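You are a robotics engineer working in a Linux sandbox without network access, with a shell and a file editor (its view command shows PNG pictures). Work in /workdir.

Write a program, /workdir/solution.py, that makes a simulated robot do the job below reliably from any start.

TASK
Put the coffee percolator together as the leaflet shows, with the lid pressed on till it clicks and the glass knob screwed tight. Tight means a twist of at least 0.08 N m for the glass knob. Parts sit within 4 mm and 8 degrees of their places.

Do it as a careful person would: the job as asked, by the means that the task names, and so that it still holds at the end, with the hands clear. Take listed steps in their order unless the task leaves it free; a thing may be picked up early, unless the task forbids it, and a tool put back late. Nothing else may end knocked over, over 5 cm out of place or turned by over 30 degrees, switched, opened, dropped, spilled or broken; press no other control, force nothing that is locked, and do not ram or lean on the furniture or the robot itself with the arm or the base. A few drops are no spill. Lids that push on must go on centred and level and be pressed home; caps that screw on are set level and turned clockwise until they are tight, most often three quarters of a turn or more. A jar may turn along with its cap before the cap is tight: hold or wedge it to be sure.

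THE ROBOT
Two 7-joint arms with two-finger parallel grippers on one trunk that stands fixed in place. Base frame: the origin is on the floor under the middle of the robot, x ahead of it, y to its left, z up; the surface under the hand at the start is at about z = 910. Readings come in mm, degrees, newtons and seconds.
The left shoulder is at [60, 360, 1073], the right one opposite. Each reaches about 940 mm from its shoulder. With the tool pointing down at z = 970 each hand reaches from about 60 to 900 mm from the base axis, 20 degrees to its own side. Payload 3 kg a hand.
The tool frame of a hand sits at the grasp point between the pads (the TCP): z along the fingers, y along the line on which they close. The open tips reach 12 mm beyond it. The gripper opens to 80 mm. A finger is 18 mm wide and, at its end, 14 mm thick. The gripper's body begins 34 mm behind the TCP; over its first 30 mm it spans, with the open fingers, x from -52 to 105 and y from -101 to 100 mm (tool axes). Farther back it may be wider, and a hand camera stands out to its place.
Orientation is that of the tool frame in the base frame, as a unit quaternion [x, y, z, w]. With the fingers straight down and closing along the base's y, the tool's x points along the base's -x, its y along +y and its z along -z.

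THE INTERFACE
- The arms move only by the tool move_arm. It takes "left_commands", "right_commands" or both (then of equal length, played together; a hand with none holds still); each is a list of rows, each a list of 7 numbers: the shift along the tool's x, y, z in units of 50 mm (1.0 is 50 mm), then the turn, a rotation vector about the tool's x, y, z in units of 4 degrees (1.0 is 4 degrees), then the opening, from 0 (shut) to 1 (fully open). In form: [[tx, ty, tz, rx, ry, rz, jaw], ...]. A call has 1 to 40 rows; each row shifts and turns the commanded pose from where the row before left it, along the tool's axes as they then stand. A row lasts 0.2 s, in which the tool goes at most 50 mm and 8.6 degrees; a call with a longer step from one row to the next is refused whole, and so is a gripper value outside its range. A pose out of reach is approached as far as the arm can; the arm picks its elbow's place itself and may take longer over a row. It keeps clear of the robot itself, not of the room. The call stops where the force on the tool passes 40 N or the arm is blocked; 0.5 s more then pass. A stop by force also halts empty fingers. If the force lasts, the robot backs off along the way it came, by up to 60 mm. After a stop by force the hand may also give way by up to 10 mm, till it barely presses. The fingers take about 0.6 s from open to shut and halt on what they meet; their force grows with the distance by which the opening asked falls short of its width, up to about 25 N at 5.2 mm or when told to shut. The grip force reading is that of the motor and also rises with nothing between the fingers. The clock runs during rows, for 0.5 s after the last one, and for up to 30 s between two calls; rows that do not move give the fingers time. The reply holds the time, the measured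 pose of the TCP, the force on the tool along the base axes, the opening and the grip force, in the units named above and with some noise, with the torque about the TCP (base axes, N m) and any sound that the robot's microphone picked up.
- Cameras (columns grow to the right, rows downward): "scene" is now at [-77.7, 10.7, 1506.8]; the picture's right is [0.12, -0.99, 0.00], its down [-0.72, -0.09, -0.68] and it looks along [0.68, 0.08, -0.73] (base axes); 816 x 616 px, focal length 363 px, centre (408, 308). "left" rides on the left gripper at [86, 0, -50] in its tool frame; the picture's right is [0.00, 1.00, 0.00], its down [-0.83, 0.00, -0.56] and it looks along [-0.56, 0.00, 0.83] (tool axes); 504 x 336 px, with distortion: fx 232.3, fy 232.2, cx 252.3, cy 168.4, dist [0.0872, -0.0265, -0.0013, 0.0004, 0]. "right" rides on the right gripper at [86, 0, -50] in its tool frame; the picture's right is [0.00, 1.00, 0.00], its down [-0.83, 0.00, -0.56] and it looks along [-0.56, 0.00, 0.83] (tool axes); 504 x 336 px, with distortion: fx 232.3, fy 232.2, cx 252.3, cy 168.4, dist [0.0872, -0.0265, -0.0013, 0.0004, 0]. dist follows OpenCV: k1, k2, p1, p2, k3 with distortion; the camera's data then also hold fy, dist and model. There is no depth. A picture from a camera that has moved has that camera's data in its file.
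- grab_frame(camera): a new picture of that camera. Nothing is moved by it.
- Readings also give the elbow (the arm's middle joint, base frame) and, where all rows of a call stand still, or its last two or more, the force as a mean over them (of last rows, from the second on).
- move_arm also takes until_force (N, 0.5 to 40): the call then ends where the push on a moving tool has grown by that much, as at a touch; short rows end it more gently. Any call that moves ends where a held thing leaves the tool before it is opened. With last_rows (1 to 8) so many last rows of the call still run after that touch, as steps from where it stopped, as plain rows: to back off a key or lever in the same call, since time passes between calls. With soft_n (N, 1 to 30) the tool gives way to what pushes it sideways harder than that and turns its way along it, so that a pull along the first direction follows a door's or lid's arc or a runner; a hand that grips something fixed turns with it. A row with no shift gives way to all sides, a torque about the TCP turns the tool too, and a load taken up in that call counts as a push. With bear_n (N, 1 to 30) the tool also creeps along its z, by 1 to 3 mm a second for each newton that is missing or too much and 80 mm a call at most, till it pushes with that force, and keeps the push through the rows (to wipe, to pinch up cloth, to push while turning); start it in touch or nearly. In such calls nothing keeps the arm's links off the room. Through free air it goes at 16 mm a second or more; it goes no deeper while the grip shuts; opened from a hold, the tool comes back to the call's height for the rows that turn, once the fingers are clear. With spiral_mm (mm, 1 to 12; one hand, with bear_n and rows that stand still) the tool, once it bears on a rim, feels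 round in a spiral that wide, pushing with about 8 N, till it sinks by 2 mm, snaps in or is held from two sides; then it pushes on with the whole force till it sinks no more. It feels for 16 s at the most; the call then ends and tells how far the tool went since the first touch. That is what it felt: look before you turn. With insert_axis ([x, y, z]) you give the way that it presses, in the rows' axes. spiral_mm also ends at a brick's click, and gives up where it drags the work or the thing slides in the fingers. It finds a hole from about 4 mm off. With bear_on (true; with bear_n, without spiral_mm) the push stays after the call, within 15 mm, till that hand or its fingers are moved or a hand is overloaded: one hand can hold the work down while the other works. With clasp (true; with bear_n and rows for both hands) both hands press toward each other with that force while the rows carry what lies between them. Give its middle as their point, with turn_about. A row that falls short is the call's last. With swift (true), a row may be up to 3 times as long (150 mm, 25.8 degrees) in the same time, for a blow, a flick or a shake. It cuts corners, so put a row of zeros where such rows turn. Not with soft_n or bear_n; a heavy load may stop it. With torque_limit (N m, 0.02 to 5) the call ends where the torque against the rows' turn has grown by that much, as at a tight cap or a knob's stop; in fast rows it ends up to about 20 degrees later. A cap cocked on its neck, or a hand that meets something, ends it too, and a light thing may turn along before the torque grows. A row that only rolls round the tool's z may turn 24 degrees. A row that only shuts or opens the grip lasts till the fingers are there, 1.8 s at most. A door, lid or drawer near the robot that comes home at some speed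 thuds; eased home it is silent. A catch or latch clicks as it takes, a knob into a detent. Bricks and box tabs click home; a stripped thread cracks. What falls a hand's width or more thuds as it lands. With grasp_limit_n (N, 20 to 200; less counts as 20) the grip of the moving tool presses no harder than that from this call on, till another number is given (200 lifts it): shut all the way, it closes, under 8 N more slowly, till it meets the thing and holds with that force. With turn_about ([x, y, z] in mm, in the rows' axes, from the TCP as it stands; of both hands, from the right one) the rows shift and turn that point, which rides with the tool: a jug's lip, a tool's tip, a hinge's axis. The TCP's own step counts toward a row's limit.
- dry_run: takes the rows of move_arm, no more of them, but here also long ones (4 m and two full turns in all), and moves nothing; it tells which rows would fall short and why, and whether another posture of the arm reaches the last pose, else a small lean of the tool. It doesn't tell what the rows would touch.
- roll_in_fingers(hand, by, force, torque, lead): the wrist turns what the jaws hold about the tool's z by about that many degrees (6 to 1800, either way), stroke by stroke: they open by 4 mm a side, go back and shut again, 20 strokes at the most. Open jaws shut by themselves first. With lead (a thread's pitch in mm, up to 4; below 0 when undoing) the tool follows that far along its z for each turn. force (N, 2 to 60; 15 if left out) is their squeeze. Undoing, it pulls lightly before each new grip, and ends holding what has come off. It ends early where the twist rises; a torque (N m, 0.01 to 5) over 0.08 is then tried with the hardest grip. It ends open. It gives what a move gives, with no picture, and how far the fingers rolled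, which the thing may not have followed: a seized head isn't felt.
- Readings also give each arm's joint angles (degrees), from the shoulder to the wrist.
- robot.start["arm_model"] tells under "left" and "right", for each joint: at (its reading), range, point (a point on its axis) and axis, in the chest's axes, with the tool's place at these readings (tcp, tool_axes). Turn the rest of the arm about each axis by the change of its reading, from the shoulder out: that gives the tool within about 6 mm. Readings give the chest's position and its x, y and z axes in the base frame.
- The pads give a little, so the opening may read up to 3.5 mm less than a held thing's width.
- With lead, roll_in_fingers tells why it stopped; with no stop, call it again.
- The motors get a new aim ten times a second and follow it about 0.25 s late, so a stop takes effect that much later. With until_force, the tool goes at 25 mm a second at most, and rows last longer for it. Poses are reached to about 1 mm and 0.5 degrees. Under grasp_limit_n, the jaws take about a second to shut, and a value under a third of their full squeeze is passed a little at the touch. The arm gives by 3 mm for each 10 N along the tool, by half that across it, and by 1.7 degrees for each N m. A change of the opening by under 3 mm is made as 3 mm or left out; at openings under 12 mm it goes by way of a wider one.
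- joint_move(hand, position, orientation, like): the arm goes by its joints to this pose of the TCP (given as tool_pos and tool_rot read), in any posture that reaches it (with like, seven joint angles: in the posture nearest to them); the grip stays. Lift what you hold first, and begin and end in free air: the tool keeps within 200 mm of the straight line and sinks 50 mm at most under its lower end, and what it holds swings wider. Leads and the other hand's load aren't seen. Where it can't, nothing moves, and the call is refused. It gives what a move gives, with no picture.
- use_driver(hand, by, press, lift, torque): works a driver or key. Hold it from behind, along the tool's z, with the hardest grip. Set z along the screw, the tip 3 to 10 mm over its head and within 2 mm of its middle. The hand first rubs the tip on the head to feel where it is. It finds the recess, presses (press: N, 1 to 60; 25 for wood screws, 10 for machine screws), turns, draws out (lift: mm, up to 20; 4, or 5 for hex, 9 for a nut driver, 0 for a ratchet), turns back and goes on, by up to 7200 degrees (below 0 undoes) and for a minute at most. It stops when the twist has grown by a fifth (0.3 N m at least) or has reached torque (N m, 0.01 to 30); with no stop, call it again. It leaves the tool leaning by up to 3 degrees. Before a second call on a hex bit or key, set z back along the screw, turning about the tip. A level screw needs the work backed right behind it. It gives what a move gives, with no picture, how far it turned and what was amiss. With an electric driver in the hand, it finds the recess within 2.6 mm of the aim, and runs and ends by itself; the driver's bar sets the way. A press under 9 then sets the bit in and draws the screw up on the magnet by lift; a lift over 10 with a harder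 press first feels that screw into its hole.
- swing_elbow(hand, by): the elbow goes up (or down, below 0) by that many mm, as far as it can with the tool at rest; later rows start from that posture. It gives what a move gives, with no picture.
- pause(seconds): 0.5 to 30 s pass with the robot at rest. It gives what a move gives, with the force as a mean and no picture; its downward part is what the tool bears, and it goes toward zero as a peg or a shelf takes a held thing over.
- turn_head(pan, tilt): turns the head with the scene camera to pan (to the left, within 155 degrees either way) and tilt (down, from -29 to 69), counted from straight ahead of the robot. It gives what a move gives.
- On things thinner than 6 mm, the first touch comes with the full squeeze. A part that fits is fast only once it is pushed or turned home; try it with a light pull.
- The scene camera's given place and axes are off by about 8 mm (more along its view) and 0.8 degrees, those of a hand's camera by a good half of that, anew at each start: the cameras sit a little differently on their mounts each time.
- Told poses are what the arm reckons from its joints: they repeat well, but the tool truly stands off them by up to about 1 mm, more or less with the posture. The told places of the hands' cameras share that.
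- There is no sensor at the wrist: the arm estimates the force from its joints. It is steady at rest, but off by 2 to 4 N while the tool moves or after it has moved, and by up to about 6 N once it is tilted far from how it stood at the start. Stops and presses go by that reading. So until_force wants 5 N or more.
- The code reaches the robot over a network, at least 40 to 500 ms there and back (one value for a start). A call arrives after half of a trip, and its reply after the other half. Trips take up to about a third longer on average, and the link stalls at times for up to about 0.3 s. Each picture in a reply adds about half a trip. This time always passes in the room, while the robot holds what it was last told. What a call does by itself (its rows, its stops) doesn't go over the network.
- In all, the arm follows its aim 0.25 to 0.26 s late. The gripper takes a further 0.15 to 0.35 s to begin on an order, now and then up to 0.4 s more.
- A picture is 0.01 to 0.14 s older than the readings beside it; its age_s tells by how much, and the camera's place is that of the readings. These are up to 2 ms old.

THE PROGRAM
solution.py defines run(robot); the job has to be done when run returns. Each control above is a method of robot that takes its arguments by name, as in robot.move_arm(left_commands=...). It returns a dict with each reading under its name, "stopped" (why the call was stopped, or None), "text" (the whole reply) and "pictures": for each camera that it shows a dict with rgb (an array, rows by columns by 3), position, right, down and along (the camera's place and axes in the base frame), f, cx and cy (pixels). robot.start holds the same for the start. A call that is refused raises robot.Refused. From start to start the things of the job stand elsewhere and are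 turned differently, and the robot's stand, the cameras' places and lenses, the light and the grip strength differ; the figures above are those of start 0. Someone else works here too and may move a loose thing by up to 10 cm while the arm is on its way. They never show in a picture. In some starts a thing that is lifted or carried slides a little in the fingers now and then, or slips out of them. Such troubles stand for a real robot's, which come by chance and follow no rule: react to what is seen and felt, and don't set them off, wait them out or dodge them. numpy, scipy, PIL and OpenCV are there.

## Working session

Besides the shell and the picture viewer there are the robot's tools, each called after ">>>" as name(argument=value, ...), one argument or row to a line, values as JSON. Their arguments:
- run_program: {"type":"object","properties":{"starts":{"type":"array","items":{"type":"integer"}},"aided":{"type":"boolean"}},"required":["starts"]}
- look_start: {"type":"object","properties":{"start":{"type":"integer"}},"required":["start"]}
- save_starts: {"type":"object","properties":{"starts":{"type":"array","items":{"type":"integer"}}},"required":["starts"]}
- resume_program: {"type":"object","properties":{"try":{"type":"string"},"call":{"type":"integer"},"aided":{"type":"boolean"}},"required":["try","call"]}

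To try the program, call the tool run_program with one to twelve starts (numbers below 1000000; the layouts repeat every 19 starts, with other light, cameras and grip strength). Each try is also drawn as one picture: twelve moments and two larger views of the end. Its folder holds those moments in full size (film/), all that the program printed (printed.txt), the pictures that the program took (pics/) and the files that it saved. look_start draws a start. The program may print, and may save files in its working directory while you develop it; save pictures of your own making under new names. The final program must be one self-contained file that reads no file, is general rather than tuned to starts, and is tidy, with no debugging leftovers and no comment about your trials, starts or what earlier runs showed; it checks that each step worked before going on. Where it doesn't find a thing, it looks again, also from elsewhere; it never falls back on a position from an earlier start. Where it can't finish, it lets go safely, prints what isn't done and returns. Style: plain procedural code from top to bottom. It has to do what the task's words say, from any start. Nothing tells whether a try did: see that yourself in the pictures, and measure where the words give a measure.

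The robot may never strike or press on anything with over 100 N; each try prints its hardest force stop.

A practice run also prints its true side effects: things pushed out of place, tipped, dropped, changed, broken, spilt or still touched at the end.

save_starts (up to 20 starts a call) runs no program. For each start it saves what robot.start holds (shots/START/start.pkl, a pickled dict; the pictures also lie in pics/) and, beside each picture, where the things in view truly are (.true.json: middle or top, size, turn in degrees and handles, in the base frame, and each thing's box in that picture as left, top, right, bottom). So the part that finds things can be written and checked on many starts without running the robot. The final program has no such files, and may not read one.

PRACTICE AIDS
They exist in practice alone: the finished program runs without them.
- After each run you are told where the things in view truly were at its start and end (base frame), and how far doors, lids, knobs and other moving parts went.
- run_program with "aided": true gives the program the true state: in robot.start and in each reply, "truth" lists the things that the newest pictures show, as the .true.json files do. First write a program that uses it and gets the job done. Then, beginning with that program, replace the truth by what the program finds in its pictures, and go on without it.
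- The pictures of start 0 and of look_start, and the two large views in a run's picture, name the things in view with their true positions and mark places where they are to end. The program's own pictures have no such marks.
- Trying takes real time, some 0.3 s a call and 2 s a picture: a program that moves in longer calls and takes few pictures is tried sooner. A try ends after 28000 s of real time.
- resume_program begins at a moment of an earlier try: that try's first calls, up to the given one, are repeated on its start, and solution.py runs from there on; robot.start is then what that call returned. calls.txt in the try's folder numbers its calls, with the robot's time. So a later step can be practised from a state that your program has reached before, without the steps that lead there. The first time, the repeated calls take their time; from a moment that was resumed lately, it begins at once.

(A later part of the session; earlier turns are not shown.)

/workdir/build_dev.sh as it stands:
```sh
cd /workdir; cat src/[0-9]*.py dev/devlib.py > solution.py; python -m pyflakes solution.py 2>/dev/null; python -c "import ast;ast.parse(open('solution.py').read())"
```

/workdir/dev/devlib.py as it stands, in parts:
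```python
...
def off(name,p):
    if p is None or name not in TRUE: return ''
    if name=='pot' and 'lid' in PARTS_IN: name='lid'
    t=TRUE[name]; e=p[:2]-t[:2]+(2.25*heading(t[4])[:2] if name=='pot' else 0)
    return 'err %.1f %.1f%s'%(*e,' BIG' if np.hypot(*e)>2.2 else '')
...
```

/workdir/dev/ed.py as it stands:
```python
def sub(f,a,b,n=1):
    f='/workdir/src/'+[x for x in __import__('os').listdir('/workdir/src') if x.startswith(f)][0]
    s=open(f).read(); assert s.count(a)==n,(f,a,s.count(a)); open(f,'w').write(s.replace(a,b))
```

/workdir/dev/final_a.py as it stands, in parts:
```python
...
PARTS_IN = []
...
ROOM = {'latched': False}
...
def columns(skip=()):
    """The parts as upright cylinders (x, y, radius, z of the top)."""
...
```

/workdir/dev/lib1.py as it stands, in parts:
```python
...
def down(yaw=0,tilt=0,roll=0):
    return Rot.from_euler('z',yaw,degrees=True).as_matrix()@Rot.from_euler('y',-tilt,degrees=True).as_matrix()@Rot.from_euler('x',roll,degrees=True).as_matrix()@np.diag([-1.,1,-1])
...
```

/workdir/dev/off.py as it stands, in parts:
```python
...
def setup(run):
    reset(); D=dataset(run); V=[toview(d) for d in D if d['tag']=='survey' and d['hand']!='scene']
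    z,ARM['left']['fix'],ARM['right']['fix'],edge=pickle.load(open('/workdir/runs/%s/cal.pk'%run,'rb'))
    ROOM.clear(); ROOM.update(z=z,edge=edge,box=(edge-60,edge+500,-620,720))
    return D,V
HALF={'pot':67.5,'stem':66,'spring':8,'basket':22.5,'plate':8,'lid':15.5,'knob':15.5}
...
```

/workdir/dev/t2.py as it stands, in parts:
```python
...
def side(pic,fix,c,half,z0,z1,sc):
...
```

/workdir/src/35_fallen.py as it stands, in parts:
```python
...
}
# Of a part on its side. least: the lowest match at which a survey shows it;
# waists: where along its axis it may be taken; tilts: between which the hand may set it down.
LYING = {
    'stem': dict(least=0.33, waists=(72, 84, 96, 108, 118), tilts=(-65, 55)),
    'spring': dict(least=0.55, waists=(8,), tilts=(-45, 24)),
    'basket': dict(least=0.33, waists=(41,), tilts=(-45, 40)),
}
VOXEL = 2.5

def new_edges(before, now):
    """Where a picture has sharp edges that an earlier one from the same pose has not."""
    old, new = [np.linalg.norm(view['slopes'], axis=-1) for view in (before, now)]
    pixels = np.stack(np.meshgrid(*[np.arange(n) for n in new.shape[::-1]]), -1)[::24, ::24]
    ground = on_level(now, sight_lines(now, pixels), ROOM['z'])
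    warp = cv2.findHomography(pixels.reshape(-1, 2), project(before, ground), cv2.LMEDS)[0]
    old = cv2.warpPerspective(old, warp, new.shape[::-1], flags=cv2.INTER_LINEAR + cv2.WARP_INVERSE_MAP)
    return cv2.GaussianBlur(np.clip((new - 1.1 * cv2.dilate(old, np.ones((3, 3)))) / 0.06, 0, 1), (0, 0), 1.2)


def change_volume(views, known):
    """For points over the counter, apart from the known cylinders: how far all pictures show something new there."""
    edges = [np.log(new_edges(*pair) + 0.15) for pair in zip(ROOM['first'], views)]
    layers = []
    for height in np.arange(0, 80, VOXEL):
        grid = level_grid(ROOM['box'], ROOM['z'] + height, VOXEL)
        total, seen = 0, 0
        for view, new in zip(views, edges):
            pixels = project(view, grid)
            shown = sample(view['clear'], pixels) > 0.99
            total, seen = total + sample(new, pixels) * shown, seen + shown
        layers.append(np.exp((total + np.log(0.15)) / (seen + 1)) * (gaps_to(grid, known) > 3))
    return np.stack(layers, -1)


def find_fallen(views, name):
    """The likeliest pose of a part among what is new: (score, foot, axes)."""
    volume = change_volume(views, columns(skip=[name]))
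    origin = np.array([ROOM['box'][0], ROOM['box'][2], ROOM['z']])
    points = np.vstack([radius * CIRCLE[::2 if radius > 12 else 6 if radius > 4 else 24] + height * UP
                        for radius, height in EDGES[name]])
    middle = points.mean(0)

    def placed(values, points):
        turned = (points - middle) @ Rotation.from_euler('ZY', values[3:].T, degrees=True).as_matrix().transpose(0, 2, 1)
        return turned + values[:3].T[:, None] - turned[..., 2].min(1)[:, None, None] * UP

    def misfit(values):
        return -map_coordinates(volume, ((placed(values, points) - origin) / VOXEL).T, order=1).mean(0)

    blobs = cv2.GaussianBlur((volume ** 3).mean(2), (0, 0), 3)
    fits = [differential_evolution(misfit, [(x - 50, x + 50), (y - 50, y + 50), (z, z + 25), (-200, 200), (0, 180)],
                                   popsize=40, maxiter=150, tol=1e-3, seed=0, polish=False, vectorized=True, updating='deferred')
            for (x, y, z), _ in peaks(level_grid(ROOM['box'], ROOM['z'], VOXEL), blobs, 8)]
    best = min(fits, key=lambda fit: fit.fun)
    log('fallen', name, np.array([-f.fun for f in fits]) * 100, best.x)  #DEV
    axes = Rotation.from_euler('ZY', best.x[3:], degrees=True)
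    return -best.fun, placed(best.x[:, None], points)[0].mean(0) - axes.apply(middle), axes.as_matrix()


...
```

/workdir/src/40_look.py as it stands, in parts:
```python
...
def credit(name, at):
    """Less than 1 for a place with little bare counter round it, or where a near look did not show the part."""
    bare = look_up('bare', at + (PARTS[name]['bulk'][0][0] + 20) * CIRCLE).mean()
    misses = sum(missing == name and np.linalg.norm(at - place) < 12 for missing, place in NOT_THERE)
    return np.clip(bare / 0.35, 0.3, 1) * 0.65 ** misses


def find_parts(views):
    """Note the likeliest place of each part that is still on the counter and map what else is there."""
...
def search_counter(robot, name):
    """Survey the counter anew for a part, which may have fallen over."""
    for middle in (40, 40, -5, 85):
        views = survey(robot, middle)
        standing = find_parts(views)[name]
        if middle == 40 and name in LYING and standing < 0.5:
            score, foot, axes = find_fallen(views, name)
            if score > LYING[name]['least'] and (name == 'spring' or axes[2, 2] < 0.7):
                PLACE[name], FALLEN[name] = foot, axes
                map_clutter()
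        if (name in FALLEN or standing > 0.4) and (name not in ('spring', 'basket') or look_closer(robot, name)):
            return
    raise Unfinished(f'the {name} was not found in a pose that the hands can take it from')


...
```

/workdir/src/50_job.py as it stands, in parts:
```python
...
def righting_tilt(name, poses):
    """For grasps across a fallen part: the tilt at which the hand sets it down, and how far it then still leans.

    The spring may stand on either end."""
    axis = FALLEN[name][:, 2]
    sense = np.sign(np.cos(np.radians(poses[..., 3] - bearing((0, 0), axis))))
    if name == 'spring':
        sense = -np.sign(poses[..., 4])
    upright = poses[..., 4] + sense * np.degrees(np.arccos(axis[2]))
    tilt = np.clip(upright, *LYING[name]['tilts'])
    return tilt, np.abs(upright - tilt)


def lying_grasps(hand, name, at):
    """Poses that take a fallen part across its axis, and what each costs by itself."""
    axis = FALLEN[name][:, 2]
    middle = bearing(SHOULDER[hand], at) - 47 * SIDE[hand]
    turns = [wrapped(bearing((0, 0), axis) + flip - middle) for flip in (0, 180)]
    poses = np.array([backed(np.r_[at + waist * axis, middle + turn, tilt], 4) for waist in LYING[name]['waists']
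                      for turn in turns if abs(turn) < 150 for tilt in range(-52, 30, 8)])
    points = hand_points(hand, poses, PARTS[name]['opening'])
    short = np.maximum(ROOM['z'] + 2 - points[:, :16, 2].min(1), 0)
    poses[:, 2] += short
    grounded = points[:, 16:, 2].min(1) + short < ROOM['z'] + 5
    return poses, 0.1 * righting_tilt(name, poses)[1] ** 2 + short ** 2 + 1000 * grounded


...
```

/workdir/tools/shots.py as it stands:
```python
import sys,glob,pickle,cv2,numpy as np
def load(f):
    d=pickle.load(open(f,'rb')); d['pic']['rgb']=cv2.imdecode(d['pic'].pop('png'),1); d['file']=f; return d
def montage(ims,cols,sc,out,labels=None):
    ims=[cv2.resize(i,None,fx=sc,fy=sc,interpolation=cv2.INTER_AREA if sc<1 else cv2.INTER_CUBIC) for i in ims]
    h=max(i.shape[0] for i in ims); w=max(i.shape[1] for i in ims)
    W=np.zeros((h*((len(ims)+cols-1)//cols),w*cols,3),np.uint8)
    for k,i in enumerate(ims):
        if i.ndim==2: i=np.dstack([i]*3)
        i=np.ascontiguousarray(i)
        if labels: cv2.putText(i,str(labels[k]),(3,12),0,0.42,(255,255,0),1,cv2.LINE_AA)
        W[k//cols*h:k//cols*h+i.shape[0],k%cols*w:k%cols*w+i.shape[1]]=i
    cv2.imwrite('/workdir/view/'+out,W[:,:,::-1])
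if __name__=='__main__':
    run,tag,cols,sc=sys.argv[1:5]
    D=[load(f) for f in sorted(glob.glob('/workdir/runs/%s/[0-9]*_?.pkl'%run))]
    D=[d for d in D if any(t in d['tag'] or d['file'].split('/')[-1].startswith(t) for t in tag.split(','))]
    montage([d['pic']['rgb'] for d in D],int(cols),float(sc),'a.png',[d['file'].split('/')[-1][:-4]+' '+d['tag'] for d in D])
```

View /workdir/view/a.png

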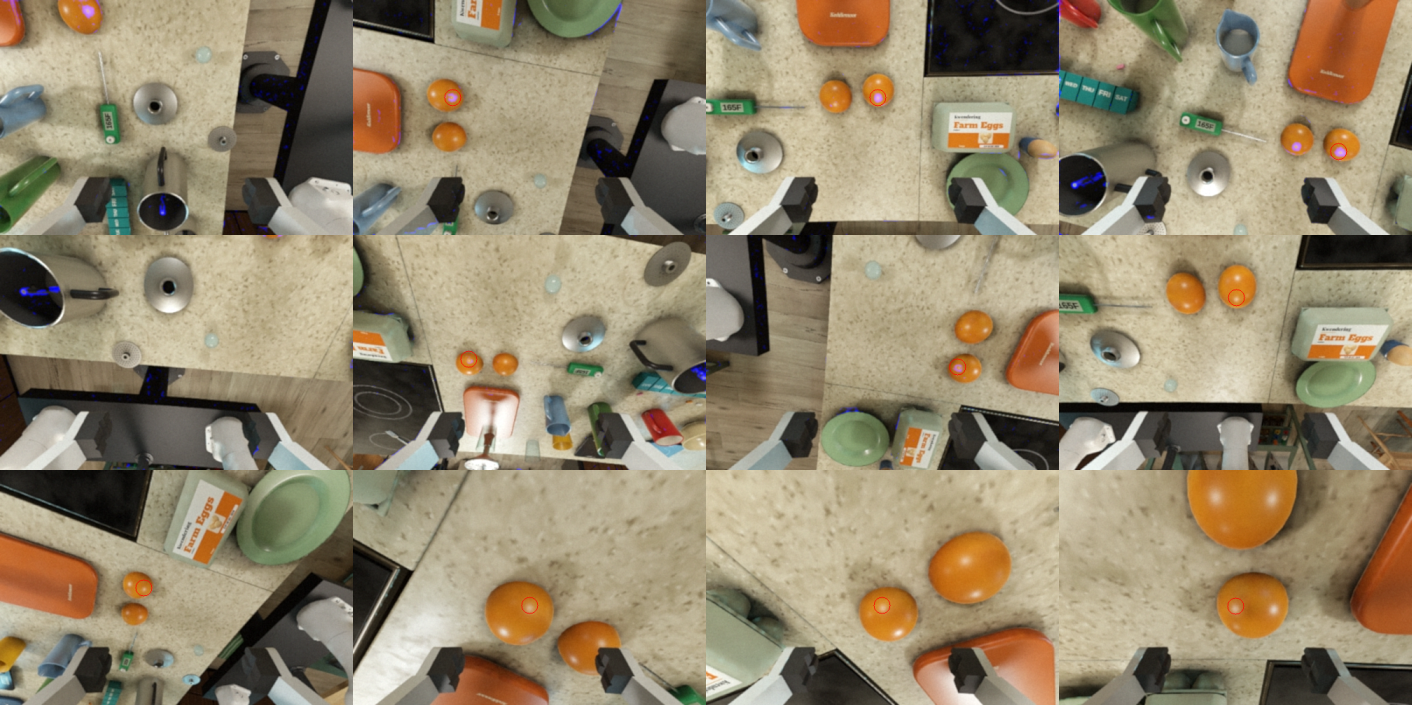

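```bash
cd /workdir && n=$(grep -n "grasp basket 52" runs/044_start117/log.txt | cut -d: -f1); sed -n "$((n-1)),$((n+12))p" runs/044_start117/log.txt | cut -c1-200; n=$(grep -n "grasp basket 71" runs/044_start117/log.txt | cut -d: -f1); sed -n "$((n-1)),$((n+9))p" runs/044_start117/log.txt | cut -c1-200
```

```text
room 66 -54 None
grasp basket 52 right [525.3 176.2 947.9 132.  -52. ] False
244 move l [339.4, 470.2, 1259.8] y0 t0.1 r0.0 F [-0.4, -1.1, -1.4] Tz -0.07 w 80.0 t 621.2  
245 move r [340.5, -470.5, 1259.3] y0 t0.1 r0.2 F [0.1, 0.7, -3.0] Tz -0.09 w 25.2 t 623.3  
246 move r [484.2, 174.9, 1215.8] y-228 t-52.2 r-0.1 F [1.0, -0.5, 0.3] Tz -0.18 w 25.2 t 628.9  ['right hand out of reach, approached as far as the arm can: row 25 (row 25: the arm would meet the oth
247 shot 247_r pick_fallen basket 
248 move r [484.0, 174.7, 1216.3] y-228 t-52.1 r-0.2 F [1.2, -0.4, 0.6] Tz -0.17 w 25.2 t 630.5  
249 move r [448.0, 177.6, 1240.9] y-228 t-52.1 r-0.2 F [1.2, 0.2, 0.6] Tz -0.23 w 25.2 t 632.1  
250 move r [340.8, -471.0, 1261.0] y0 t-0.1 r0.1 F [3.2, 1.3, -1.9] Tz -0.15 w 25.2 t 637.5  
251 move l [340.4, 469.8, 1260.2] y0 t0.1 r0.0 F [-0.3, -0.7, 0.2] Tz -0.15 w 80.0 t 638.8  
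252 move l [580.2, 169.8, 1220.3] y-90 t-15.0 r0.1 F [0.0, 0.1, 0.2] Tz -0.09 w 80.0 t 642.8  
253 shot 253_l survey 
254 move l [590.2, 440.2, 1219.7] y-100 t-19.8 r-0.2 F [0.2, -2.2, 0.1] Tz -0.11 w 80.0 t 645.5  
255 shot 255_l survey 
room 85 -35 None
grasp basket 71 right [526.  175.7 948.7 132.  -36. ] False
294 move l [340.5, 470.6, 1260.0] y-0 t0.1 r-0.3 F [-1.2, -1.0, -0.7] Tz -0.01 w 80.0 t 750.5  
295 move r [340.2, -470.4, 1260.2] y0 t-0.1 r0.0 F [1.4, -0.5, -2.7] Tz -0.05 w 25.2 t 752.4  
296 move r [510.7, 193.0, 1021.2] y-228 t-35.9 r0.2 F [1.9, -0.9, 0.7] Tz -0.1 w 25.2 t 759.2  
297 shot 297_r pick_fallen basket 
298 move r [514.0, 188.6, 973.4] y-228 t-35.9 r0.1 F [3.8, -1.2, -0.3] Tz -0.16 w 25.2 t 760.8  
299 move r [526.2, 175.7, 948.9] y-228 t-35.9 r0.1 F [4.0, 0.7, -1.3] Tz -0.28 w 25.2 t 763.0 {'until_force': 8} 
300 move r [526.2, 175.7, 949.0] y-228 t-35.9 r0.1 F [4.0, 0.8, -1.2] Tz -0.29 w 13.9 t 764.7  
righting 40.0 [ -6.9   0.2 -51.4] -50.389954460032925
301 move r [526.3, 175.5, 989.1] y-228 t-36.0 r-0.1 F [3.0, 1.6, -0.8] Tz -0.4 w 13.9 t 766.4  
```

```bash
cd /workdir && python - <<'E'
exec(open('dev/ed.py').read())
sub('35','''# Of a part on its side. least: the lowest match at which a survey shows it;
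# waists: where along its axis it may be taken; tilts: between which the hand may set it down.
LYING = {
    'stem': dict(least=0.33, waists=(72, 84, 96, 108, 118), tilts=(-65, 55)),
    'spring': dict(least=0.55, waists=(8,), tilts=(-45, 24)),
    'basket': dict(least=0.33, waists=(41,), tilts=(-45, 40)),
}
''','''# Of a part on its side. least: the lowest match at which a survey shows it; waists, tilts: where along its axis
# and with which tilts of the hand it may be taken; limits: between which tilts the hand may set it down.
LYING = {
    'stem': dict(least=0.33, waists=(72, 84, 96, 108, 118), tilts=range(-52, 30, 8), limits=(-65, 55)),
    'spring': dict(least=0.5, waists=(8,), tilts=(-44, -36, 20, 28), limits=(-45, 24)),
    'basket': dict(least=0.33, waists=(41,), tilts=(-52, -44, -36, 38), limits=(-52, 40)),
}
''')
sub('50',"*LYING[name]['tilts'])","*LYING[name]['limits'])")
sub('50',"for tilt in range(-52, 30, 8)])","for tilt in LYING[name]['tilts']])")
sub('50',"short = np.maximum(ROOM['z'] + 2 -","short = np.maximum(ROOM['z'] + 1 -")
sub('35','''    return cv2.GaussianBlur(np.clip((new - 1.1 * cv2.dilate(old, np.ones((3, 3)))) / 0.06, 0, 1), (0, 0), 1.2)''',
'''    gain = np.clip((new - 1.1 * cv2.dilate(old, np.ones((3, 3)))) / 0.06, 0, 1)
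    return cv2.GaussianBlur(gain * now['dull'], (0, 0), 1.2)''')
sub('35','"""Where a picture has sharp edges that an earlier one from the same pose has not."""','"""Where a picture has sharp, dull-coloured edges that an earlier one from the same pose has not."""')
sub('40',"if score > LYING[name]['least'] and","if score * credit(name, foot) > LYING[name]['least'] and")
E
cat > dev/t49.py <<'E'
exec(open('/workdir/dev/off.py').read())
def log(*a):
    if a[0]=='fallen': print('   ',*a)
for arg in sys.argv[1:]:
    run,name,k=arg.split(':'); k=int(k)
    D,V=setup(run); ROOM['first']=V[:14]; W=V[14*k:14*k+14]; PARTS_IN[:]=W[-1]['d']['IN']
    t=W[-1]['d']['TRUE'][name]; sc=find_parts(W)
    s,foot,axes=find_fallen(W,name); print(run,name,round(sc[name],2),round(s,2),round(credit(name,foot),2),foot+HALF[name]*axes[:,2]-t[:3])
E
OMP_NUM_THREADS=1 python dev/t49.py 044_start114:spring:3 043_start117:spring:1 037_start111:basket:1 026_start103:stem:1 > /tmp/a.txt 2>&1 & OMP_NUM_THREADS=1 python dev/t49.py 027_start108:stem:1 044_start115:basket:2 044_start117:basket:2 043_start113:basket:2 > /tmp/b.txt 2>&1; wait; cat /tmp/a.txt /tmp/b.txt
```

```text
    fallen spring [43.49 28.88 28.88 28.02 28.88 29.46 28.88 25.41] [707.66 376.64 909.36 -11.32 154.66]
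044_start114 spring 0.46 0.43 1.0 [-7.34 -0.36  1.26]
    fallen spring [67.89 67.88 67.89 67.89 67.87 67.89 67.87 67.87] [ 652.12  218.63  910.57 -116.37   89.99]
043_start117 spring 0.46 0.68 1.0 [-1.88  0.63 -0.43]
    fallen basket [41.87 28.27 25.57 41.88 41.87 41.87 41.87 41.87] [ 627.75  315.55  909.53 -124.69   88.57]
037_start111 basket 0.17 0.42 0.77 [-2.25  1.55 -0.95]
    fallen stem [57.31 57.32 57.31 33.81 57.32 57.32 57.32 57.31] [744.62 182.91 911.39 -23.81  98.73]
026_start103 stem 0.26 0.57 1.0 [3.29 0.23 3.51]
    fallen stem [27.71 28.62 27.72 27.8  24.24 28.61 26.04 29.13] [ 634.72 -578.71  914.     -8.08   99.68]
027_start108 stem 0.4 0.29 0.3 [-106.06 -977.72  -18.99]
    fallen basket [29.11 29.1  29.1  29.09 29.1  29.1  28.61 29.1 ] [700.52 124.46 909.82 -24.26  90.05]
044_start115 basket 0.82 0.29 1.0 [ 111.52 -168.54   11.84]
    fallen basket [43.28 43.28 43.29 43.29 43.29 35.09 43.29 43.28] [539.36 185.56 909.65 -57.87  88.68]
044_start117 basket 0.19 0.43 1.0 [-0.64  0.56 -0.87]
    fallen basket [37.8  37.8  37.8  37.8  23.17 37.8  37.8  37.8 ] [563.63 262.19 909.2  -22.64  89.44]
043_start113 basket 0.2 0.38 1.0 [-0.37  1.19 -0.59]
```

```bash
cd /workdir && python - <<'E'
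exec(open('dev/ed.py').read())
sub('40',"if score * credit(name, foot) > LYING[name]['least'] and","if score > LYING[name]['least'] and")
E
cat > dev/t50.py <<'E'
exec(open('/workdir/dev/off.py').read())
def log(*a):
    if a[0]=='fallen': print('   ',*a)
D,V=setup('027_start108'); ROOM['first']=V[:14]; W=V[14:28]; print(len(V),[v['d']['file'][-9:] for v in V[::7]]); PARTS_IN[:]=[]
t=W[-1]['d']['TRUE']['stem']; print(t); find_parts(W)
for v in W: v['dull']=np.ones_like(v['dull'])
print(find_fallen(W,'stem')[:2]); print([np.linalg.norm(a['position']-b['position']).round() for a,b in zip(V[:14],W)])
E
python dev/t50.py
```

```text
28 ['005_l.pkl', '021_r.pkl', '054_l.pkl', '070_r.pkl']
[762.0, 396.0, 950.0, 80, -41.0]
    fallen stem [41.68 35.21 34.58 41.68 33.95 41.68 41.68 35.2 ] [748.27 388.96 911.59  15.28  79.39]
(np.float64(0.4168251472891746), array([706.32, 377.5 , 938.56]))
[np.float64(45.0), np.float64(46.0), np.float64(45.0), np.float64(46.0), np.float64(46.0), np.float64(46.0), np.float64(44.0), np.float64(45.0), np.float64(44.0), np.float64(44.0), np.float64(45.0), np.float64(45.0), np.float64(44.0), np.float64(44.0)]
```

```bash
cd /workdir && python - <<'E'
exec(open('dev/ed.py').read())
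sub('35','''    gain = np.clip((new - 1.1 * cv2.dilate(old, np.ones((3, 3)))) / 0.06, 0, 1)
    return cv2.GaussianBlur(gain * now['dull'], (0, 0), 1.2)''','''    return cv2.GaussianBlur(np.clip((new - 1.1 * cv2.dilate(old, np.ones((3, 3)))) / 0.06, 0, 1), (0, 0), 1.2)''')
sub('35','"""Where a picture has sharp, dull-coloured edges that an earlier one from the same pose has not."""','"""Where a picture has sharp edges that an earlier one from the same pose has not."""')
sub('35','''def change_volume(views, known):
    """For points over the counter, apart from the known cylinders: how far all pictures show something new there."""
    edges = [np.log(new_edges(*pair) + 0.15) for pair in zip(ROOM['first'], views)]
''','''def change_volume(views, name):
    """For points over the counter, apart from the other parts: how far all pictures show something new there.

    A glint on a coloured thing is as small as the spring, so for that only dull colours count."""
    known = columns(skip=[name])
    edges = [np.log(new_edges(before, now) * (now['dull'] if name == 'spring' else 1) + 0.15)
             for before, now in zip(ROOM['first'], views)]
''')
sub('35',"change_volume(views, columns(skip=[name]))","change_volume(views, name)")
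E
sh build_dev.sh
```

```text
(no output)
```

>>> run_program(
  starts=[134,135,136,137,138,139,140,141],
  aided=true,
)

```text
start 134: the program ran to its end; ended at 436 s after 204 calls; force stops 0; side effects: none; picture: runs/045_start134/film.png
truly, at the start (base frame, mm): percolator pot middle [650.0, 44.0, 977.0], turned -17.0 degrees; pump stem middle [721.0, 225.0, 976.0], turned -26.0 degrees; basket spring middle [612.0, 194.0, 918.0], turned 174.0 degrees; coffee basket middle [589.0, 294.0, 933.0], turned 40.0 degrees; spreader plate middle [693.0, -185.0, 918.0], turned -123.0 degrees; percolator lid middle [620.0, -354.0, 925.0], turned -175.0 degrees; glass knob middle [573.0, -149.0, 925.0], turned 159.0 degrees; orange half middle [815.0, -350.0, 928.0], turned -90.0 degrees; monday lid of the morning pill organizer middle [795.0, 242.0, 936.0], turned to -0.0 degrees (shut 0.0, open 110.0); sunday lid of the morning pill organizer middle [795.0, 278.0, 936.0], turned to -0.0 degrees (shut 0.0, open 110.0); probe thermometer middle [790.0, -175.0, 920.0], turned -90.0 degrees; tuesday lid of the morning pill organizer middle [795.0, 206.0, 936.0], turned to -0.0 degrees (shut 0.0, open 110.0); thermometer button middle [790.0, -86.0, 933.0], slid to -0.0 (shut 0.0, open 4.0); wednesday lid of the morning pill organizer middle [795.0, 170.0, 936.0], turned to -0.0 degrees (shut 0.0, open 110.0); thursday lid of the morning pill organizer middle [795.0, 134.0, 936.0], turned to -0.0 degrees (shut 0.0, open 110.0); morning pill organizer middle [800.0, 170.0, 922.0], turned -90.0 degrees
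truly, at the end (base frame, mm): percolator pot middle [649.0, 40.0, 977.0], turned -80.0 degrees; spreader plate middle [649.0, 43.0, 1033.0], turned -123.0 degrees; percolator lid middle [648.0, 42.0, 1054.0], turned -102.0 degrees; glass knob middle [648.0, 42.0, 1077.0], turned -161.0 degrees; percolator leaflet middle [635.0, 616.0, 1043.0], turned -92.0 degrees
truly, parts that move: monday lid of the morning pill organizer turns from 0 (shut) to 110 (open) degrees: -0 at the start, -0 to -0 on the way, -0 at the end; sunday lid of the morning pill organizer turns from 0 (shut) to 110 (open) degrees: -0 at the start, -0 to -0 on the way, -0 at the end; tuesday lid of the morning pill organizer turns from 0 (shut) to 110 (open) degrees: -0 at the start, -0 to -0 on the way, -0 at the end; thermometer button slides from 0 (shut) to 4 (open) mm: -0 at the start, -0 to -0 on the way, -0 at the end; wednesday lid of the morning pill organizer turns from 0 (shut) to 110 (open) degrees: -0 at the start, -0 to -0 on the way, -0 at the end; thursday lid of the morning pill organizer turns from 0 (shut) to 110 (open) degrees: -0 at the start, -0 to -0 on the way, -0 at the end; friday lid of the morning pill organizer turns from 0 (shut) to 110 (open) degrees: -0 at the start, -0 to -0 on the way, -0 at the end; saturday lid of the morning pill organizer turns from 0 (shut) to 110 (open) degrees: -0 at the start, -0 to -0 on the way, -0 at the end

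start 135: the program ran to its end; ended at 468 s after 211 calls; force stops 0; side effects: none; picture: runs/045_start135/film.png
truly, at the start (base frame, mm): percolator pot middle [765.0, 178.0, 977.0], turned -90.0 degrees; pump stem middle [800.0, 463.0, 976.0], turned 83.0 degrees; basket spring middle [687.0, 301.0, 918.0], turned 98.0 degrees; coffee basket middle [685.0, 408.0, 933.0], turned 9.0 degrees; spreader plate middle [709.0, -4.0, 918.0], turned 23.0 degrees; percolator lid middle [744.0, -164.0, 925.0], turned -130.0 degrees; glass knob middle [812.0, 7.0, 925.0], turned -42.0 degrees
truly, at the end (base frame, mm): percolator pot middle [763.0, 177.0, 977.0], turned -149.0 degrees; spreader plate middle [764.0, 177.0, 1033.0], turned 129.0 degrees; percolator lid middle [765.0, 179.0, 1054.0], turned 90.0 degrees; glass knob middle [765.0, 179.0, 1077.0], turned -50.0 degrees
truly, parts that move: saturday lid of the morning pill organizer turns from 0 (shut) to 110 (open) degrees: -0 at the start, -0 to -0 on the way, -0 at the end; friday lid of the morning pill organizer turns from 0 (shut) to 110 (open) degrees: -0 at the start, -0 to -0 on the way, -0 at the end; thermometer button slides from 0 (shut) to 4 (open) mm: -0 at the start, -0 to -0 on the way, -0 at the end; thursday lid of the morning pill organizer turns from 0 (shut) to 110 (open) degrees: -0 at the start, -0 to -0 on the way, -0 at the end; wednesday lid of the morning pill organizer turns from 0 (shut) to 110 (open) degrees: -0 at the start, -0 to -0 on the way, -0 at the end; sunday lid of the morning pill organizer turns from 0 (shut) to 110 (open) degrees: -0 at the start, -0 to -0 on the way, -0 at the end; monday lid of the morning pill organizer turns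 from 0 (shut) to 110 (open) degrees: -0 at the start, -0 to -0 on the way, -0 at the end; tuesday lid of the morning pill organizer turns from 0 (shut) to 110 (open) degrees: -0 at the start, -0 to -0 on the way, -0 at the end

start 136: the program ran to its end; ended at 439 s after 200 calls; force stops 0; side effects: none; picture: runs/045_start136/film.png
truly, at the start (base frame, mm): percolator pot middle [634.0, -4.0, 977.0], turned -102.0 degrees; pump stem middle [544.0, 162.0, 976.0], turned -34.0 degrees; basket spring middle [498.0, 75.0, 918.0], turned 40.0 degrees; coffee basket middle [566.0, 296.0, 933.0], turned 14.0 degrees; spreader plate middle [489.0, -53.0, 918.0], turned -11.0 degrees; percolator lid middle [615.0, -227.0, 925.0], turned 91.0 degrees; glass knob middle [486.0, -338.0, 925.0], turned -23.0 degrees; thursday lid of the morning pill organizer middle [745.0, 134.0, 936.0], turned to -0.0 degrees (shut 0.0, open 110.0); friday lid of the morning pill organizer middle [745.0, 98.0, 936.0], turned to -0.0 degrees (shut 0.0, open 110.0); wednesday lid of the morning pill organizer middle [745.0, 170.0, 936.0], turned to -0.0 degrees (shut 0.0, open 110.0); saturday lid of the morning pill organizer middle [745.0, 62.0, 936.0], turned to -0.0 degrees (shut 0.0, open 110.0); tuesday lid of the morning pill organizer middle [745.0, 206.0, 936.0], turned to -0.0 degrees (shut 0.0, open 110.0); monday lid of the morning pill organizer middle [745.0, 242.0, 936.0], turned to -0.0 degrees (shut 0.0, open 110.0); morning pill organizer middle [750.0, 170.0, 922.0], turned -90.0 degrees; sunday lid of the morning pill organizer middle [745.0, 278.0, 936.0], turned to -0.0 degrees (shut 0.0, open 110.0); thermometer button middle [740.0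, -86.0, 933.0], slid to -0.0 (shut 0.0, open 4.0)
truly, at the end (base frame, mm): percolator pot middle [639.0, 0.0, 977.0], turned -171.0 degrees; spreader plate middle [642.0, -2.0, 1033.0], turned 83.0 degrees; percolator lid middle [641.0, 0.0, 1054.0], turned 128.0 degrees; glass knob middle [641.0, 0.0, 1077.0], turned 27.0 degrees; percolator leaflet middle [582.0, 591.0, 1043.0], turned -95.0 degrees
truly, parts that move: thursday lid of the morning pill organizer turns from 0 (shut) to 110 (open) degrees: -0 at the start, -0 to -0 on the way, -0 at the end; friday lid of the morning pill organizer turns from 0 (shut) to 110 (open) degrees: -0 at the start, -0 to -0 on the way, -0 at the end; wednesday lid of the morning pill organizer turns from 0 (shut) to 110 (open) degrees: -0 at the start, -0 to -0 on the way, -0 at the end; saturday lid of the morning pill organizer turns from 0 (shut) to 110 (open) degrees: -0 at the start, -0 to -0 on the way, -0 at the end; tuesday lid of the morning pill organizer turns from 0 (shut) to 110 (open) degrees: -0 at the start, -0 to -0 on the way, -0 at the end; monday lid of the morning pill organizer turns from 0 (shut) to 110 (open) degrees: -0 at the start, -0 to -0 on the way, -0 at the end; sunday lid of the morning pill organizer turns from 0 (shut) to 110 (open) degrees: -0 at the start, -0 to -0 on the way, -0 at the end; thermometer button slides from 0 (shut) to 4 (open) mm: -0 at the start, -0 to -0 on the way, -0 at the end

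start 137: the program ran to its end; ended at 465 s after 219 calls; force stops 0; side effects: none; picture: runs/045_start137/film.png
truly, at the start (base frame, mm): percolator pot middle [785.0, 83.0, 977.0], turned -90.0 degrees; pump stem middle [821.0, 246.0, 976.0], turned -111.0 degrees; basket spring middle [782.0, 344.0, 918.0], turned -113.0 degrees; coffee basket middle [677.0, 318.0, 933.0], turned -142.0 degrees; spreader plate middle [658.0, 45.0, 918.0], turned 76.0 degrees; percolator lid middle [775.0, -253.0, 925.0], turned -137.0 degrees; glass knob middle [731.0, -133.0, 925.0], turned 146.0 degrees; monday lid of the morning pill organizer middle [895.0, 292.0, 936.0], turned to -0.0 degrees (shut 0.0, open 110.0); tuesday lid of the morning pill organizer middle [895.0, 256.0, 936.0], turned to -0.0 degrees (shut 0.0, open 110.0); sunday lid of the morning pill organizer middle [895.0, 328.0, 936.0], turned to -0.0 degrees (shut 0.0, open 110.0); wednesday lid of the morning pill organizer middle [895.0, 220.0, 936.0], turned to -0.0 degrees (shut 0.0, open 110.0); thursday lid of the morning pill organizer middle [895.0, 184.0, 936.0], turned to -0.0 degrees (shut 0.0, open 110.0); morning pill organizer middle [900.0, 220.0, 922.0], turned -90.0 degrees; friday lid of the morning pill organizer middle [895.0, 148.0, 936.0], turned to -0.0 degrees (shut 0.0, open 110.0); saturday lid of the morning pill organizer middle [895.0, 112.0, 936.0], turned to -0.0 degrees (shut 0.0, open 110.0); percolator leaflet middle [740.0, 648.0, 1043.0], turned -91.0 degrees
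truly, at the end (base frame, mm): percolator pot middle [728.0, 138.0, 977.0], turned -138.0 degrees; spreader plate middle [731.0, 138.0, 1033.0], turned 167.0 degrees; percolator lid middle [729.0, 139.0, 1055.0], turned -134.0 degrees; glass knob middle [729.0, 139.0, 1078.0], turned 96.0 degrees
truly, parts that move: monday lid of the morning pill organizer turns from 0 (shut) to 110 (open) degrees: -0 at the start, -0 to -0 on the way, -0 at the end; tuesday lid of the morning pill organizer turns from 0 (shut) to 110 (open) degrees: -0 at the start, -0 to -0 on the way, -0 at the end; sunday lid of the morning pill organizer turns from 0 (shut) to 110 (open) degrees: -0 at the start, -0 to -0 on the way, -0 at the end; wednesday lid of the morning pill organizer turns from 0 (shut) to 110 (open) degrees: -0 at the start, -0 to -0 on the way, -0 at the end; thursday lid of the morning pill organizer turns from 0 (shut) to 110 (open) degrees: -0 at the start, -0 to -0 on the way, -0 at the end; friday lid of the morning pill organizer turns from 0 (shut) to 110 (open) degrees: -0 at the start, -0 to -0 on the way, -0 at the end; saturday lid of the morning pill organizer turns from 0 (shut) to 110 (open) degrees: -0 at the start, -0 to -0 on the way, -0 at the end; thermometer button slides from 0 (shut) to 4 (open) mm: -0 at the start, -0 to -0 on the way, -0 at the end

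start 138: the program ran to its end; ended at 476 s after 198 calls; force stops 0; side effects: none; picture: runs/045_start138/film.png
truly, at the start (base frame, mm): percolator pot middle [615.0, 116.0, 977.0], turned -90.0 degrees; pump stem middle [496.0, 243.0, 976.0], turned 87.0 degrees; basket spring middle [614.0, -44.0, 918.0], turned -161.0 degrees; coffee basket middle [668.0, 319.0, 933.0], turned 8.0 degrees; spreader plate middle [502.0, -37.0, 918.0], turned 84.0 degrees; percolator lid middle [610.0, -171.0, 925.0], turned -112.0 degrees; glass knob middle [499.0, 131.0, 925.0], turned 29.0 degrees; monday lid of the morning pill organizer middle [745.0, 342.0, 936.0], turned to -0.0 degrees (shut 0.0, open 110.0); sunday lid of the morning pill organizer middle [745.0, 378.0, 936.0], turned to -0.0 degrees (shut 0.0, open 110.0); tuesday lid of the morning pill organizer middle [745.0, 306.0, 936.0], turned to -0.0 degrees (shut 0.0, open 110.0); wednesday lid of the morning pill organizer middle [745.0, 270.0, 936.0], turned to -0.0 degrees (shut 0.0, open 110.0); thursday lid of the morning pill organizer middle [745.0, 234.0, 936.0], turned to -0.0 degrees (shut 0.0, open 110.0); morning pill organizer middle [750.0, 270.0, 922.0], turned -90.0 degrees; friday lid of the morning pill organizer middle [745.0, 198.0, 936.0], turned to -0.0 degrees (shut 0.0, open 110.0); saturday lid of the morning pill organizer middle [745.0, 162.0, 936.0], turned to -0.0 degrees (shut 0.0, open 110.0); teaspoon middle [750.0, 551.0, 914.0], turned -80.0 degrees
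truly, at the end (base frame, mm): percolator pot middle [617.0, 117.0, 977.0], turned -151.0 degrees; spreader plate middle [620.0, 117.0, 1033.0], turned 151.0 degrees; percolator lid middle [618.0, 118.0, 1054.0], turned -72.0 degrees; glass knob middle [618.0, 118.0, 1078.0], turned -173.0 degrees; salad plate middle [545.0, -610.0, 921.0], turned -90.0 degrees
truly, parts that move: monday lid of the morning pill organizer turns from 0 (shut) to 110 (open) degrees: -0 at the start, -0 to -0 on the way, -0 at the end; sunday lid of the morning pill organizer turns from 0 (shut) to 110 (open) degrees: -0 at the start, -0 to -0 on the way, -0 at the end; tuesday lid of the morning pill organizer turns from 0 (shut) to 110 (open) degrees: -0 at the start, -0 to -0 on the way, -0 at the end; wednesday lid of the morning pill organizer turns from 0 (shut) to 110 (open) degrees: -0 at the start, -0 to -0 on the way, -0 at the end; thursday lid of the morning pill organizer turns from 0 (shut) to 110 (open) degrees: -0 at the start, -0 to -0 on the way, -0 at the end; friday lid of the morning pill organizer turns from 0 (shut) to 110 (open) degrees: -0 at the start, -0 to -0 on the way, -0 at the end; saturday lid of the morning pill organizer turns from 0 (shut) to 110 (open) degrees: -0 at the start, -0 to -0 on the way, -0 at the end; thermometer button slides from 0 (shut) to 4 (open) mm: -0 at the start, -0 to -0 on the way, -0 at the end

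start 139: the program ran to its end; ended at 479 s after 199 calls; force stops 0; side effects: none; picture: runs/045_start139/film.png
truly, at the start (base frame, mm): percolator pot middle [716.0, -52.0, 977.0], turned -93.0 degrees; pump stem middle [761.0, 120.0, 976.0], turned -119.0 degrees; basket spring middle [661.0, 286.0, 918.0], turned -40.0 degrees; coffee basket middle [643.0, 199.0, 933.0], turned -96.0 degrees; spreader plate middle [591.0, -104.0, 918.0], turned 126.0 degrees; percolator lid middle [730.0, -334.0, 925.0], turned 19.0 degrees; glass knob middle [768.0, -235.0, 925.0], turned -84.0 degrees; monday lid of the morning pill organizer middle [845.0, 192.0, 936.0], turned to -0.0 degrees (shut 0.0, open 110.0); sunday lid of the morning pill organizer middle [845.0, 228.0, 936.0], turned to -0.0 degrees (shut 0.0, open 110.0); tuesday lid of the morning pill organizer middle [845.0, 156.0, 936.0], turned to -0.0 degrees (shut 0.0, open 110.0); probe thermometer middle [840.0, -225.0, 920.0], turned -90.0 degrees; thermometer button middle [840.0, -136.0, 933.0], slid to -0.0 (shut 0.0, open 4.0); wednesday lid of the morning pill organizer middle [845.0, 120.0, 936.0], turned to -0.0 degrees (shut 0.0, open 110.0); thursday lid of the morning pill organizer middle [845.0, 84.0, 936.0], turned to -0.0 degrees (shut 0.0, open 110.0); morning pill organizer middle [850.0, 120.0, 922.0], turned -90.0 degrees; friday lid of the morning pill organizer middle [845.0, 48.0, 936.0], turned to -0.0 degrees (shut 0.0, open 110.0)
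truly, at the end (base frame, mm): percolator pot middle [719.0, -51.0, 977.0], turned -152.0 degrees; pump stem middle [721.0, -51.0, 980.0], turned -71.0 degrees; coffee basket middle [721.0, -51.0, 1002.0], turned 99.0 degrees; spreader plate middle [721.0, -51.0, 1033.0], turned -142.0 degrees; percolator lid middle [721.0, -50.0, 1054.0], turned 73.0 degrees; glass knob middle [721.0, -50.0, 1077.0], turned -53.0 degrees; percolator leaflet middle [659.0, 607.0, 1043.0], turned -90.0 degrees
truly, parts that move: monday lid of the morning pill organizer turns from 0 (shut) to 110 (open) degrees: -0 at the start, -0 to -0 on the way, -0 at the end; sunday lid of the morning pill organizer turns from 0 (shut) to 110 (open) degrees: -0 at the start, -0 to -0 on the way, -0 at the end; tuesday lid of the morning pill organizer turns from 0 (shut) to 110 (open) degrees: -0 at the start, -0 to -0 on the way, -0 at the end; thermometer button slides from 0 (shut) to 4 (open) mm: -0 at the start, -0 to -0 on the way, -0 at the end; wednesday lid of the morning pill organizer turns from 0 (shut) to 110 (open) degrees: -0 at the start, -0 to -0 on the way, -0 at the end; thursday lid of the morning pill organizer turns from 0 (shut) to 110 (open) degrees: -0 at the start, -0 to -0 on the way, -0 at the end; friday lid of the morning pill organizer turns from 0 (shut) to 110 (open) degrees: -0 at the start, -0 to -0 on the way, -0 at the end; saturday lid of the morning pill organizer turns from 0 (shut) to 110 (open) degrees: -0 at the start, -0 to -0 on the way, -0 at the end

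start 140: the program ran to its end; ended at 509 s after 205 calls; force stops 0; side effects: none; picture: runs/045_start140/film.png
truly, at the start (base frame, mm): percolator pot middle [633.0, 160.0, 977.0], turned 145.0 degrees; pump stem middle [711.0, 424.0, 976.0], turned -116.0 degrees; basket spring middle [667.0, 11.0, 918.0], turned 94.0 degrees; coffee basket middle [563.0, 464.0, 933.0], turned -84.0 degrees; spreader plate middle [565.0, -5.0, 918.0], turned -154.0 degrees; percolator lid middle [688.0, -161.0, 925.0], turned 114.0 degrees; glass knob middle [554.0, -174.0, 925.0], turned -110.0 degrees; friday lid of the morning pill organizer middle [795.0, 248.0, 936.0], turned to -0.0 degrees (shut 0.0, open 110.0); thursday lid of the morning pill organizer middle [795.0, 284.0, 936.0], turned to -0.0 degrees (shut 0.0, open 110.0); saturday lid of the morning pill organizer middle [795.0, 212.0, 936.0], turned to -0.0 degrees (shut 0.0, open 110.0); wednesday lid of the morning pill organizer middle [795.0, 320.0, 936.0], turned to -0.0 degrees (shut 0.0, open 110.0); tuesday lid of the morning pill organizer middle [795.0, 356.0, 936.0], turned to -0.0 degrees (shut 0.0, open 110.0); morning pill organizer middle [800.0, 320.0, 922.0], turned -90.0 degrees; monday lid of the morning pill organizer middle [795.0, 392.0, 936.0], turned to -0.0 degrees (shut 0.0, open 110.0); sunday lid of the morning pill organizer middle [795.0, 428.0, 936.0], turned to -0.0 degrees (shut 0.0, open 110.0); thermometer button middle [790.0, 64.0, 933.0], slid to -0.0 (shut 0.0, open 4.0)
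truly, at the end (base frame, mm): percolator pot middle [637.0, 160.0, 977.0], turned 95.0 degrees; spreader plate middle [638.0, 157.0, 1033.0], turned 58.0 degrees; percolator lid middle [637.0, 158.0, 1054.0], turned 94.0 degrees; glass knob middle [636.0, 158.0, 1077.0], turned 128.0 degrees; salad plate middle [595.0, -560.0, 921.0], turned -90.0 degrees
truly, parts that move: friday lid of the morning pill organizer turns from 0 (shut) to 110 (open) degrees: -0 at the start, -0 to -0 on the way, -0 at the end; thursday lid of the morning pill organizer turns from 0 (shut) to 110 (open) degrees: -0 at the start, -0 to -0 on the way, -0 at the end; saturday lid of the morning pill organizer turns from 0 (shut) to 110 (open) degrees: -0 at the start, -0 to -0 on the way, -0 at the end; wednesday lid of the morning pill organizer turns from 0 (shut) to 110 (open) degrees: -0 at the start, -0 to -0 on the way, -0 at the end; tuesday lid of the morning pill organizer turns from 0 (shut) to 110 (open) degrees: -0 at the start, -0 to -0 on the way, -0 at the end; monday lid of the morning pill organizer turns from 0 (shut) to 110 (open) degrees: -0 at the start, -0 to -0 on the way, -0 at the end; sunday lid of the morning pill organizer turns from 0 (shut) to 110 (open) degrees: -0 at the start, -0 to -0 on the way, -0 at the end; thermometer button slides from 0 (shut) to 4 (open) mm: -0 at the start, -0 to -0 on the way, -0 at the end

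start 141: the program ran to its end; ended at 859 s after 407 calls; force stops 0; side effects: none; picture: runs/045_start141/film.png
truly, at the start (base frame, mm): percolator pot middle [754.0, 47.0, 977.0], turned 6.0 degrees; pump stem middle [658.0, 221.0, 976.0], turned 76.0 degrees; basket spring middle [732.0, 154.0, 918.0], turned -173.0 degrees; coffee basket middle [778.0, 229.0, 933.0], turned -81.0 degrees; spreader plate middle [779.0, -101.0, 918.0], turned 15.0 degrees; percolator lid middle [767.0, -266.0, 925.0], turned 62.0 degrees; glass knob middle [658.0, -243.0, 925.0], turned 78.0 degrees; tuesday lid of the morning pill organizer middle [895.0, 206.0, 936.0], turned to -0.0 degrees (shut 0.0, open 110.0); monday lid of the morning pill organizer middle [895.0, 242.0, 936.0], turned to -0.0 degrees (shut 0.0, open 110.0); wednesday lid of the morning pill organizer middle [895.0, 170.0, 936.0], turned to -0.0 degrees (shut 0.0, open 110.0); percolator leaflet middle [736.0, 534.0, 1043.0], turned -92.0 degrees; sunday lid of the morning pill organizer middle [895.0, 278.0, 936.0], turned to -0.0 degrees (shut 0.0, open 110.0); thursday lid of the morning pill organizer middle [895.0, 134.0, 936.0], turned to -0.0 degrees (shut 0.0, open 110.0); friday lid of the morning pill organizer middle [895.0, 98.0, 936.0], turned to -0.0 degrees (shut 0.0, open 110.0); morning pill organizer middle [900.0, 170.0, 922.0], turned -90.0 degrees; saturday lid of the morning pill organizer middle [895.0, 62.0, 936.0], turned to -0.0 degrees (shut 0.0, open 110.0)
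truly, at the end (base frame, mm): percolator pot middle [675.0, 21.0, 977.0], turned 7.0 degrees; spreader plate middle [673.0, 19.0, 1033.0], turned 87.0 degrees; percolator lid middle [668.0, -91.0, 925.0], turned 76.0 degrees; glass knob middle [658.0, -243.0, 925.0], turned 78.0 degrees
truly, parts that move: tuesday lid of the morning pill organizer turns from 0 (shut) to 110 (open) degrees: -0 at the start, -0 to -0 on the way, -0 at the end; monday lid of the morning pill organizer turns from 0 (shut) to 110 (open) degrees: -0 at the start, -0 to -0 on the way, -0 at the end; wednesday lid of the morning pill organizer turns from 0 (shut) to 110 (open) degrees: -0 at the start, -0 to -0 on the way, -0 at the end; sunday lid of the morning pill organizer turns from 0 (shut) to 110 (open) degrees: -0 at the start, -0 to -0 on the way, -0 at the end; thursday lid of the morning pill organizer turns from 0 (shut) to 110 (open) degrees: -0 at the start, -0 to -0 on the way, -0 at the end; friday lid of the morning pill organizer turns from 0 (shut) to 110 (open) degrees: -0 at the start, -0 to -0 on the way, -0 at the end; saturday lid of the morning pill organizer turns from 0 (shut) to 110 (open) degrees: -0 at the start, -0 to -0 on the way, -0 at the end; mixer head turns from 0 (shut) to 50 (open) degrees: -0 at the start, -0 to -0 on the way, -0 at the end
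Not done: the lid was not found in a pose that the hands can take it from - in the pot so far: stem, spring, basket, plate
```

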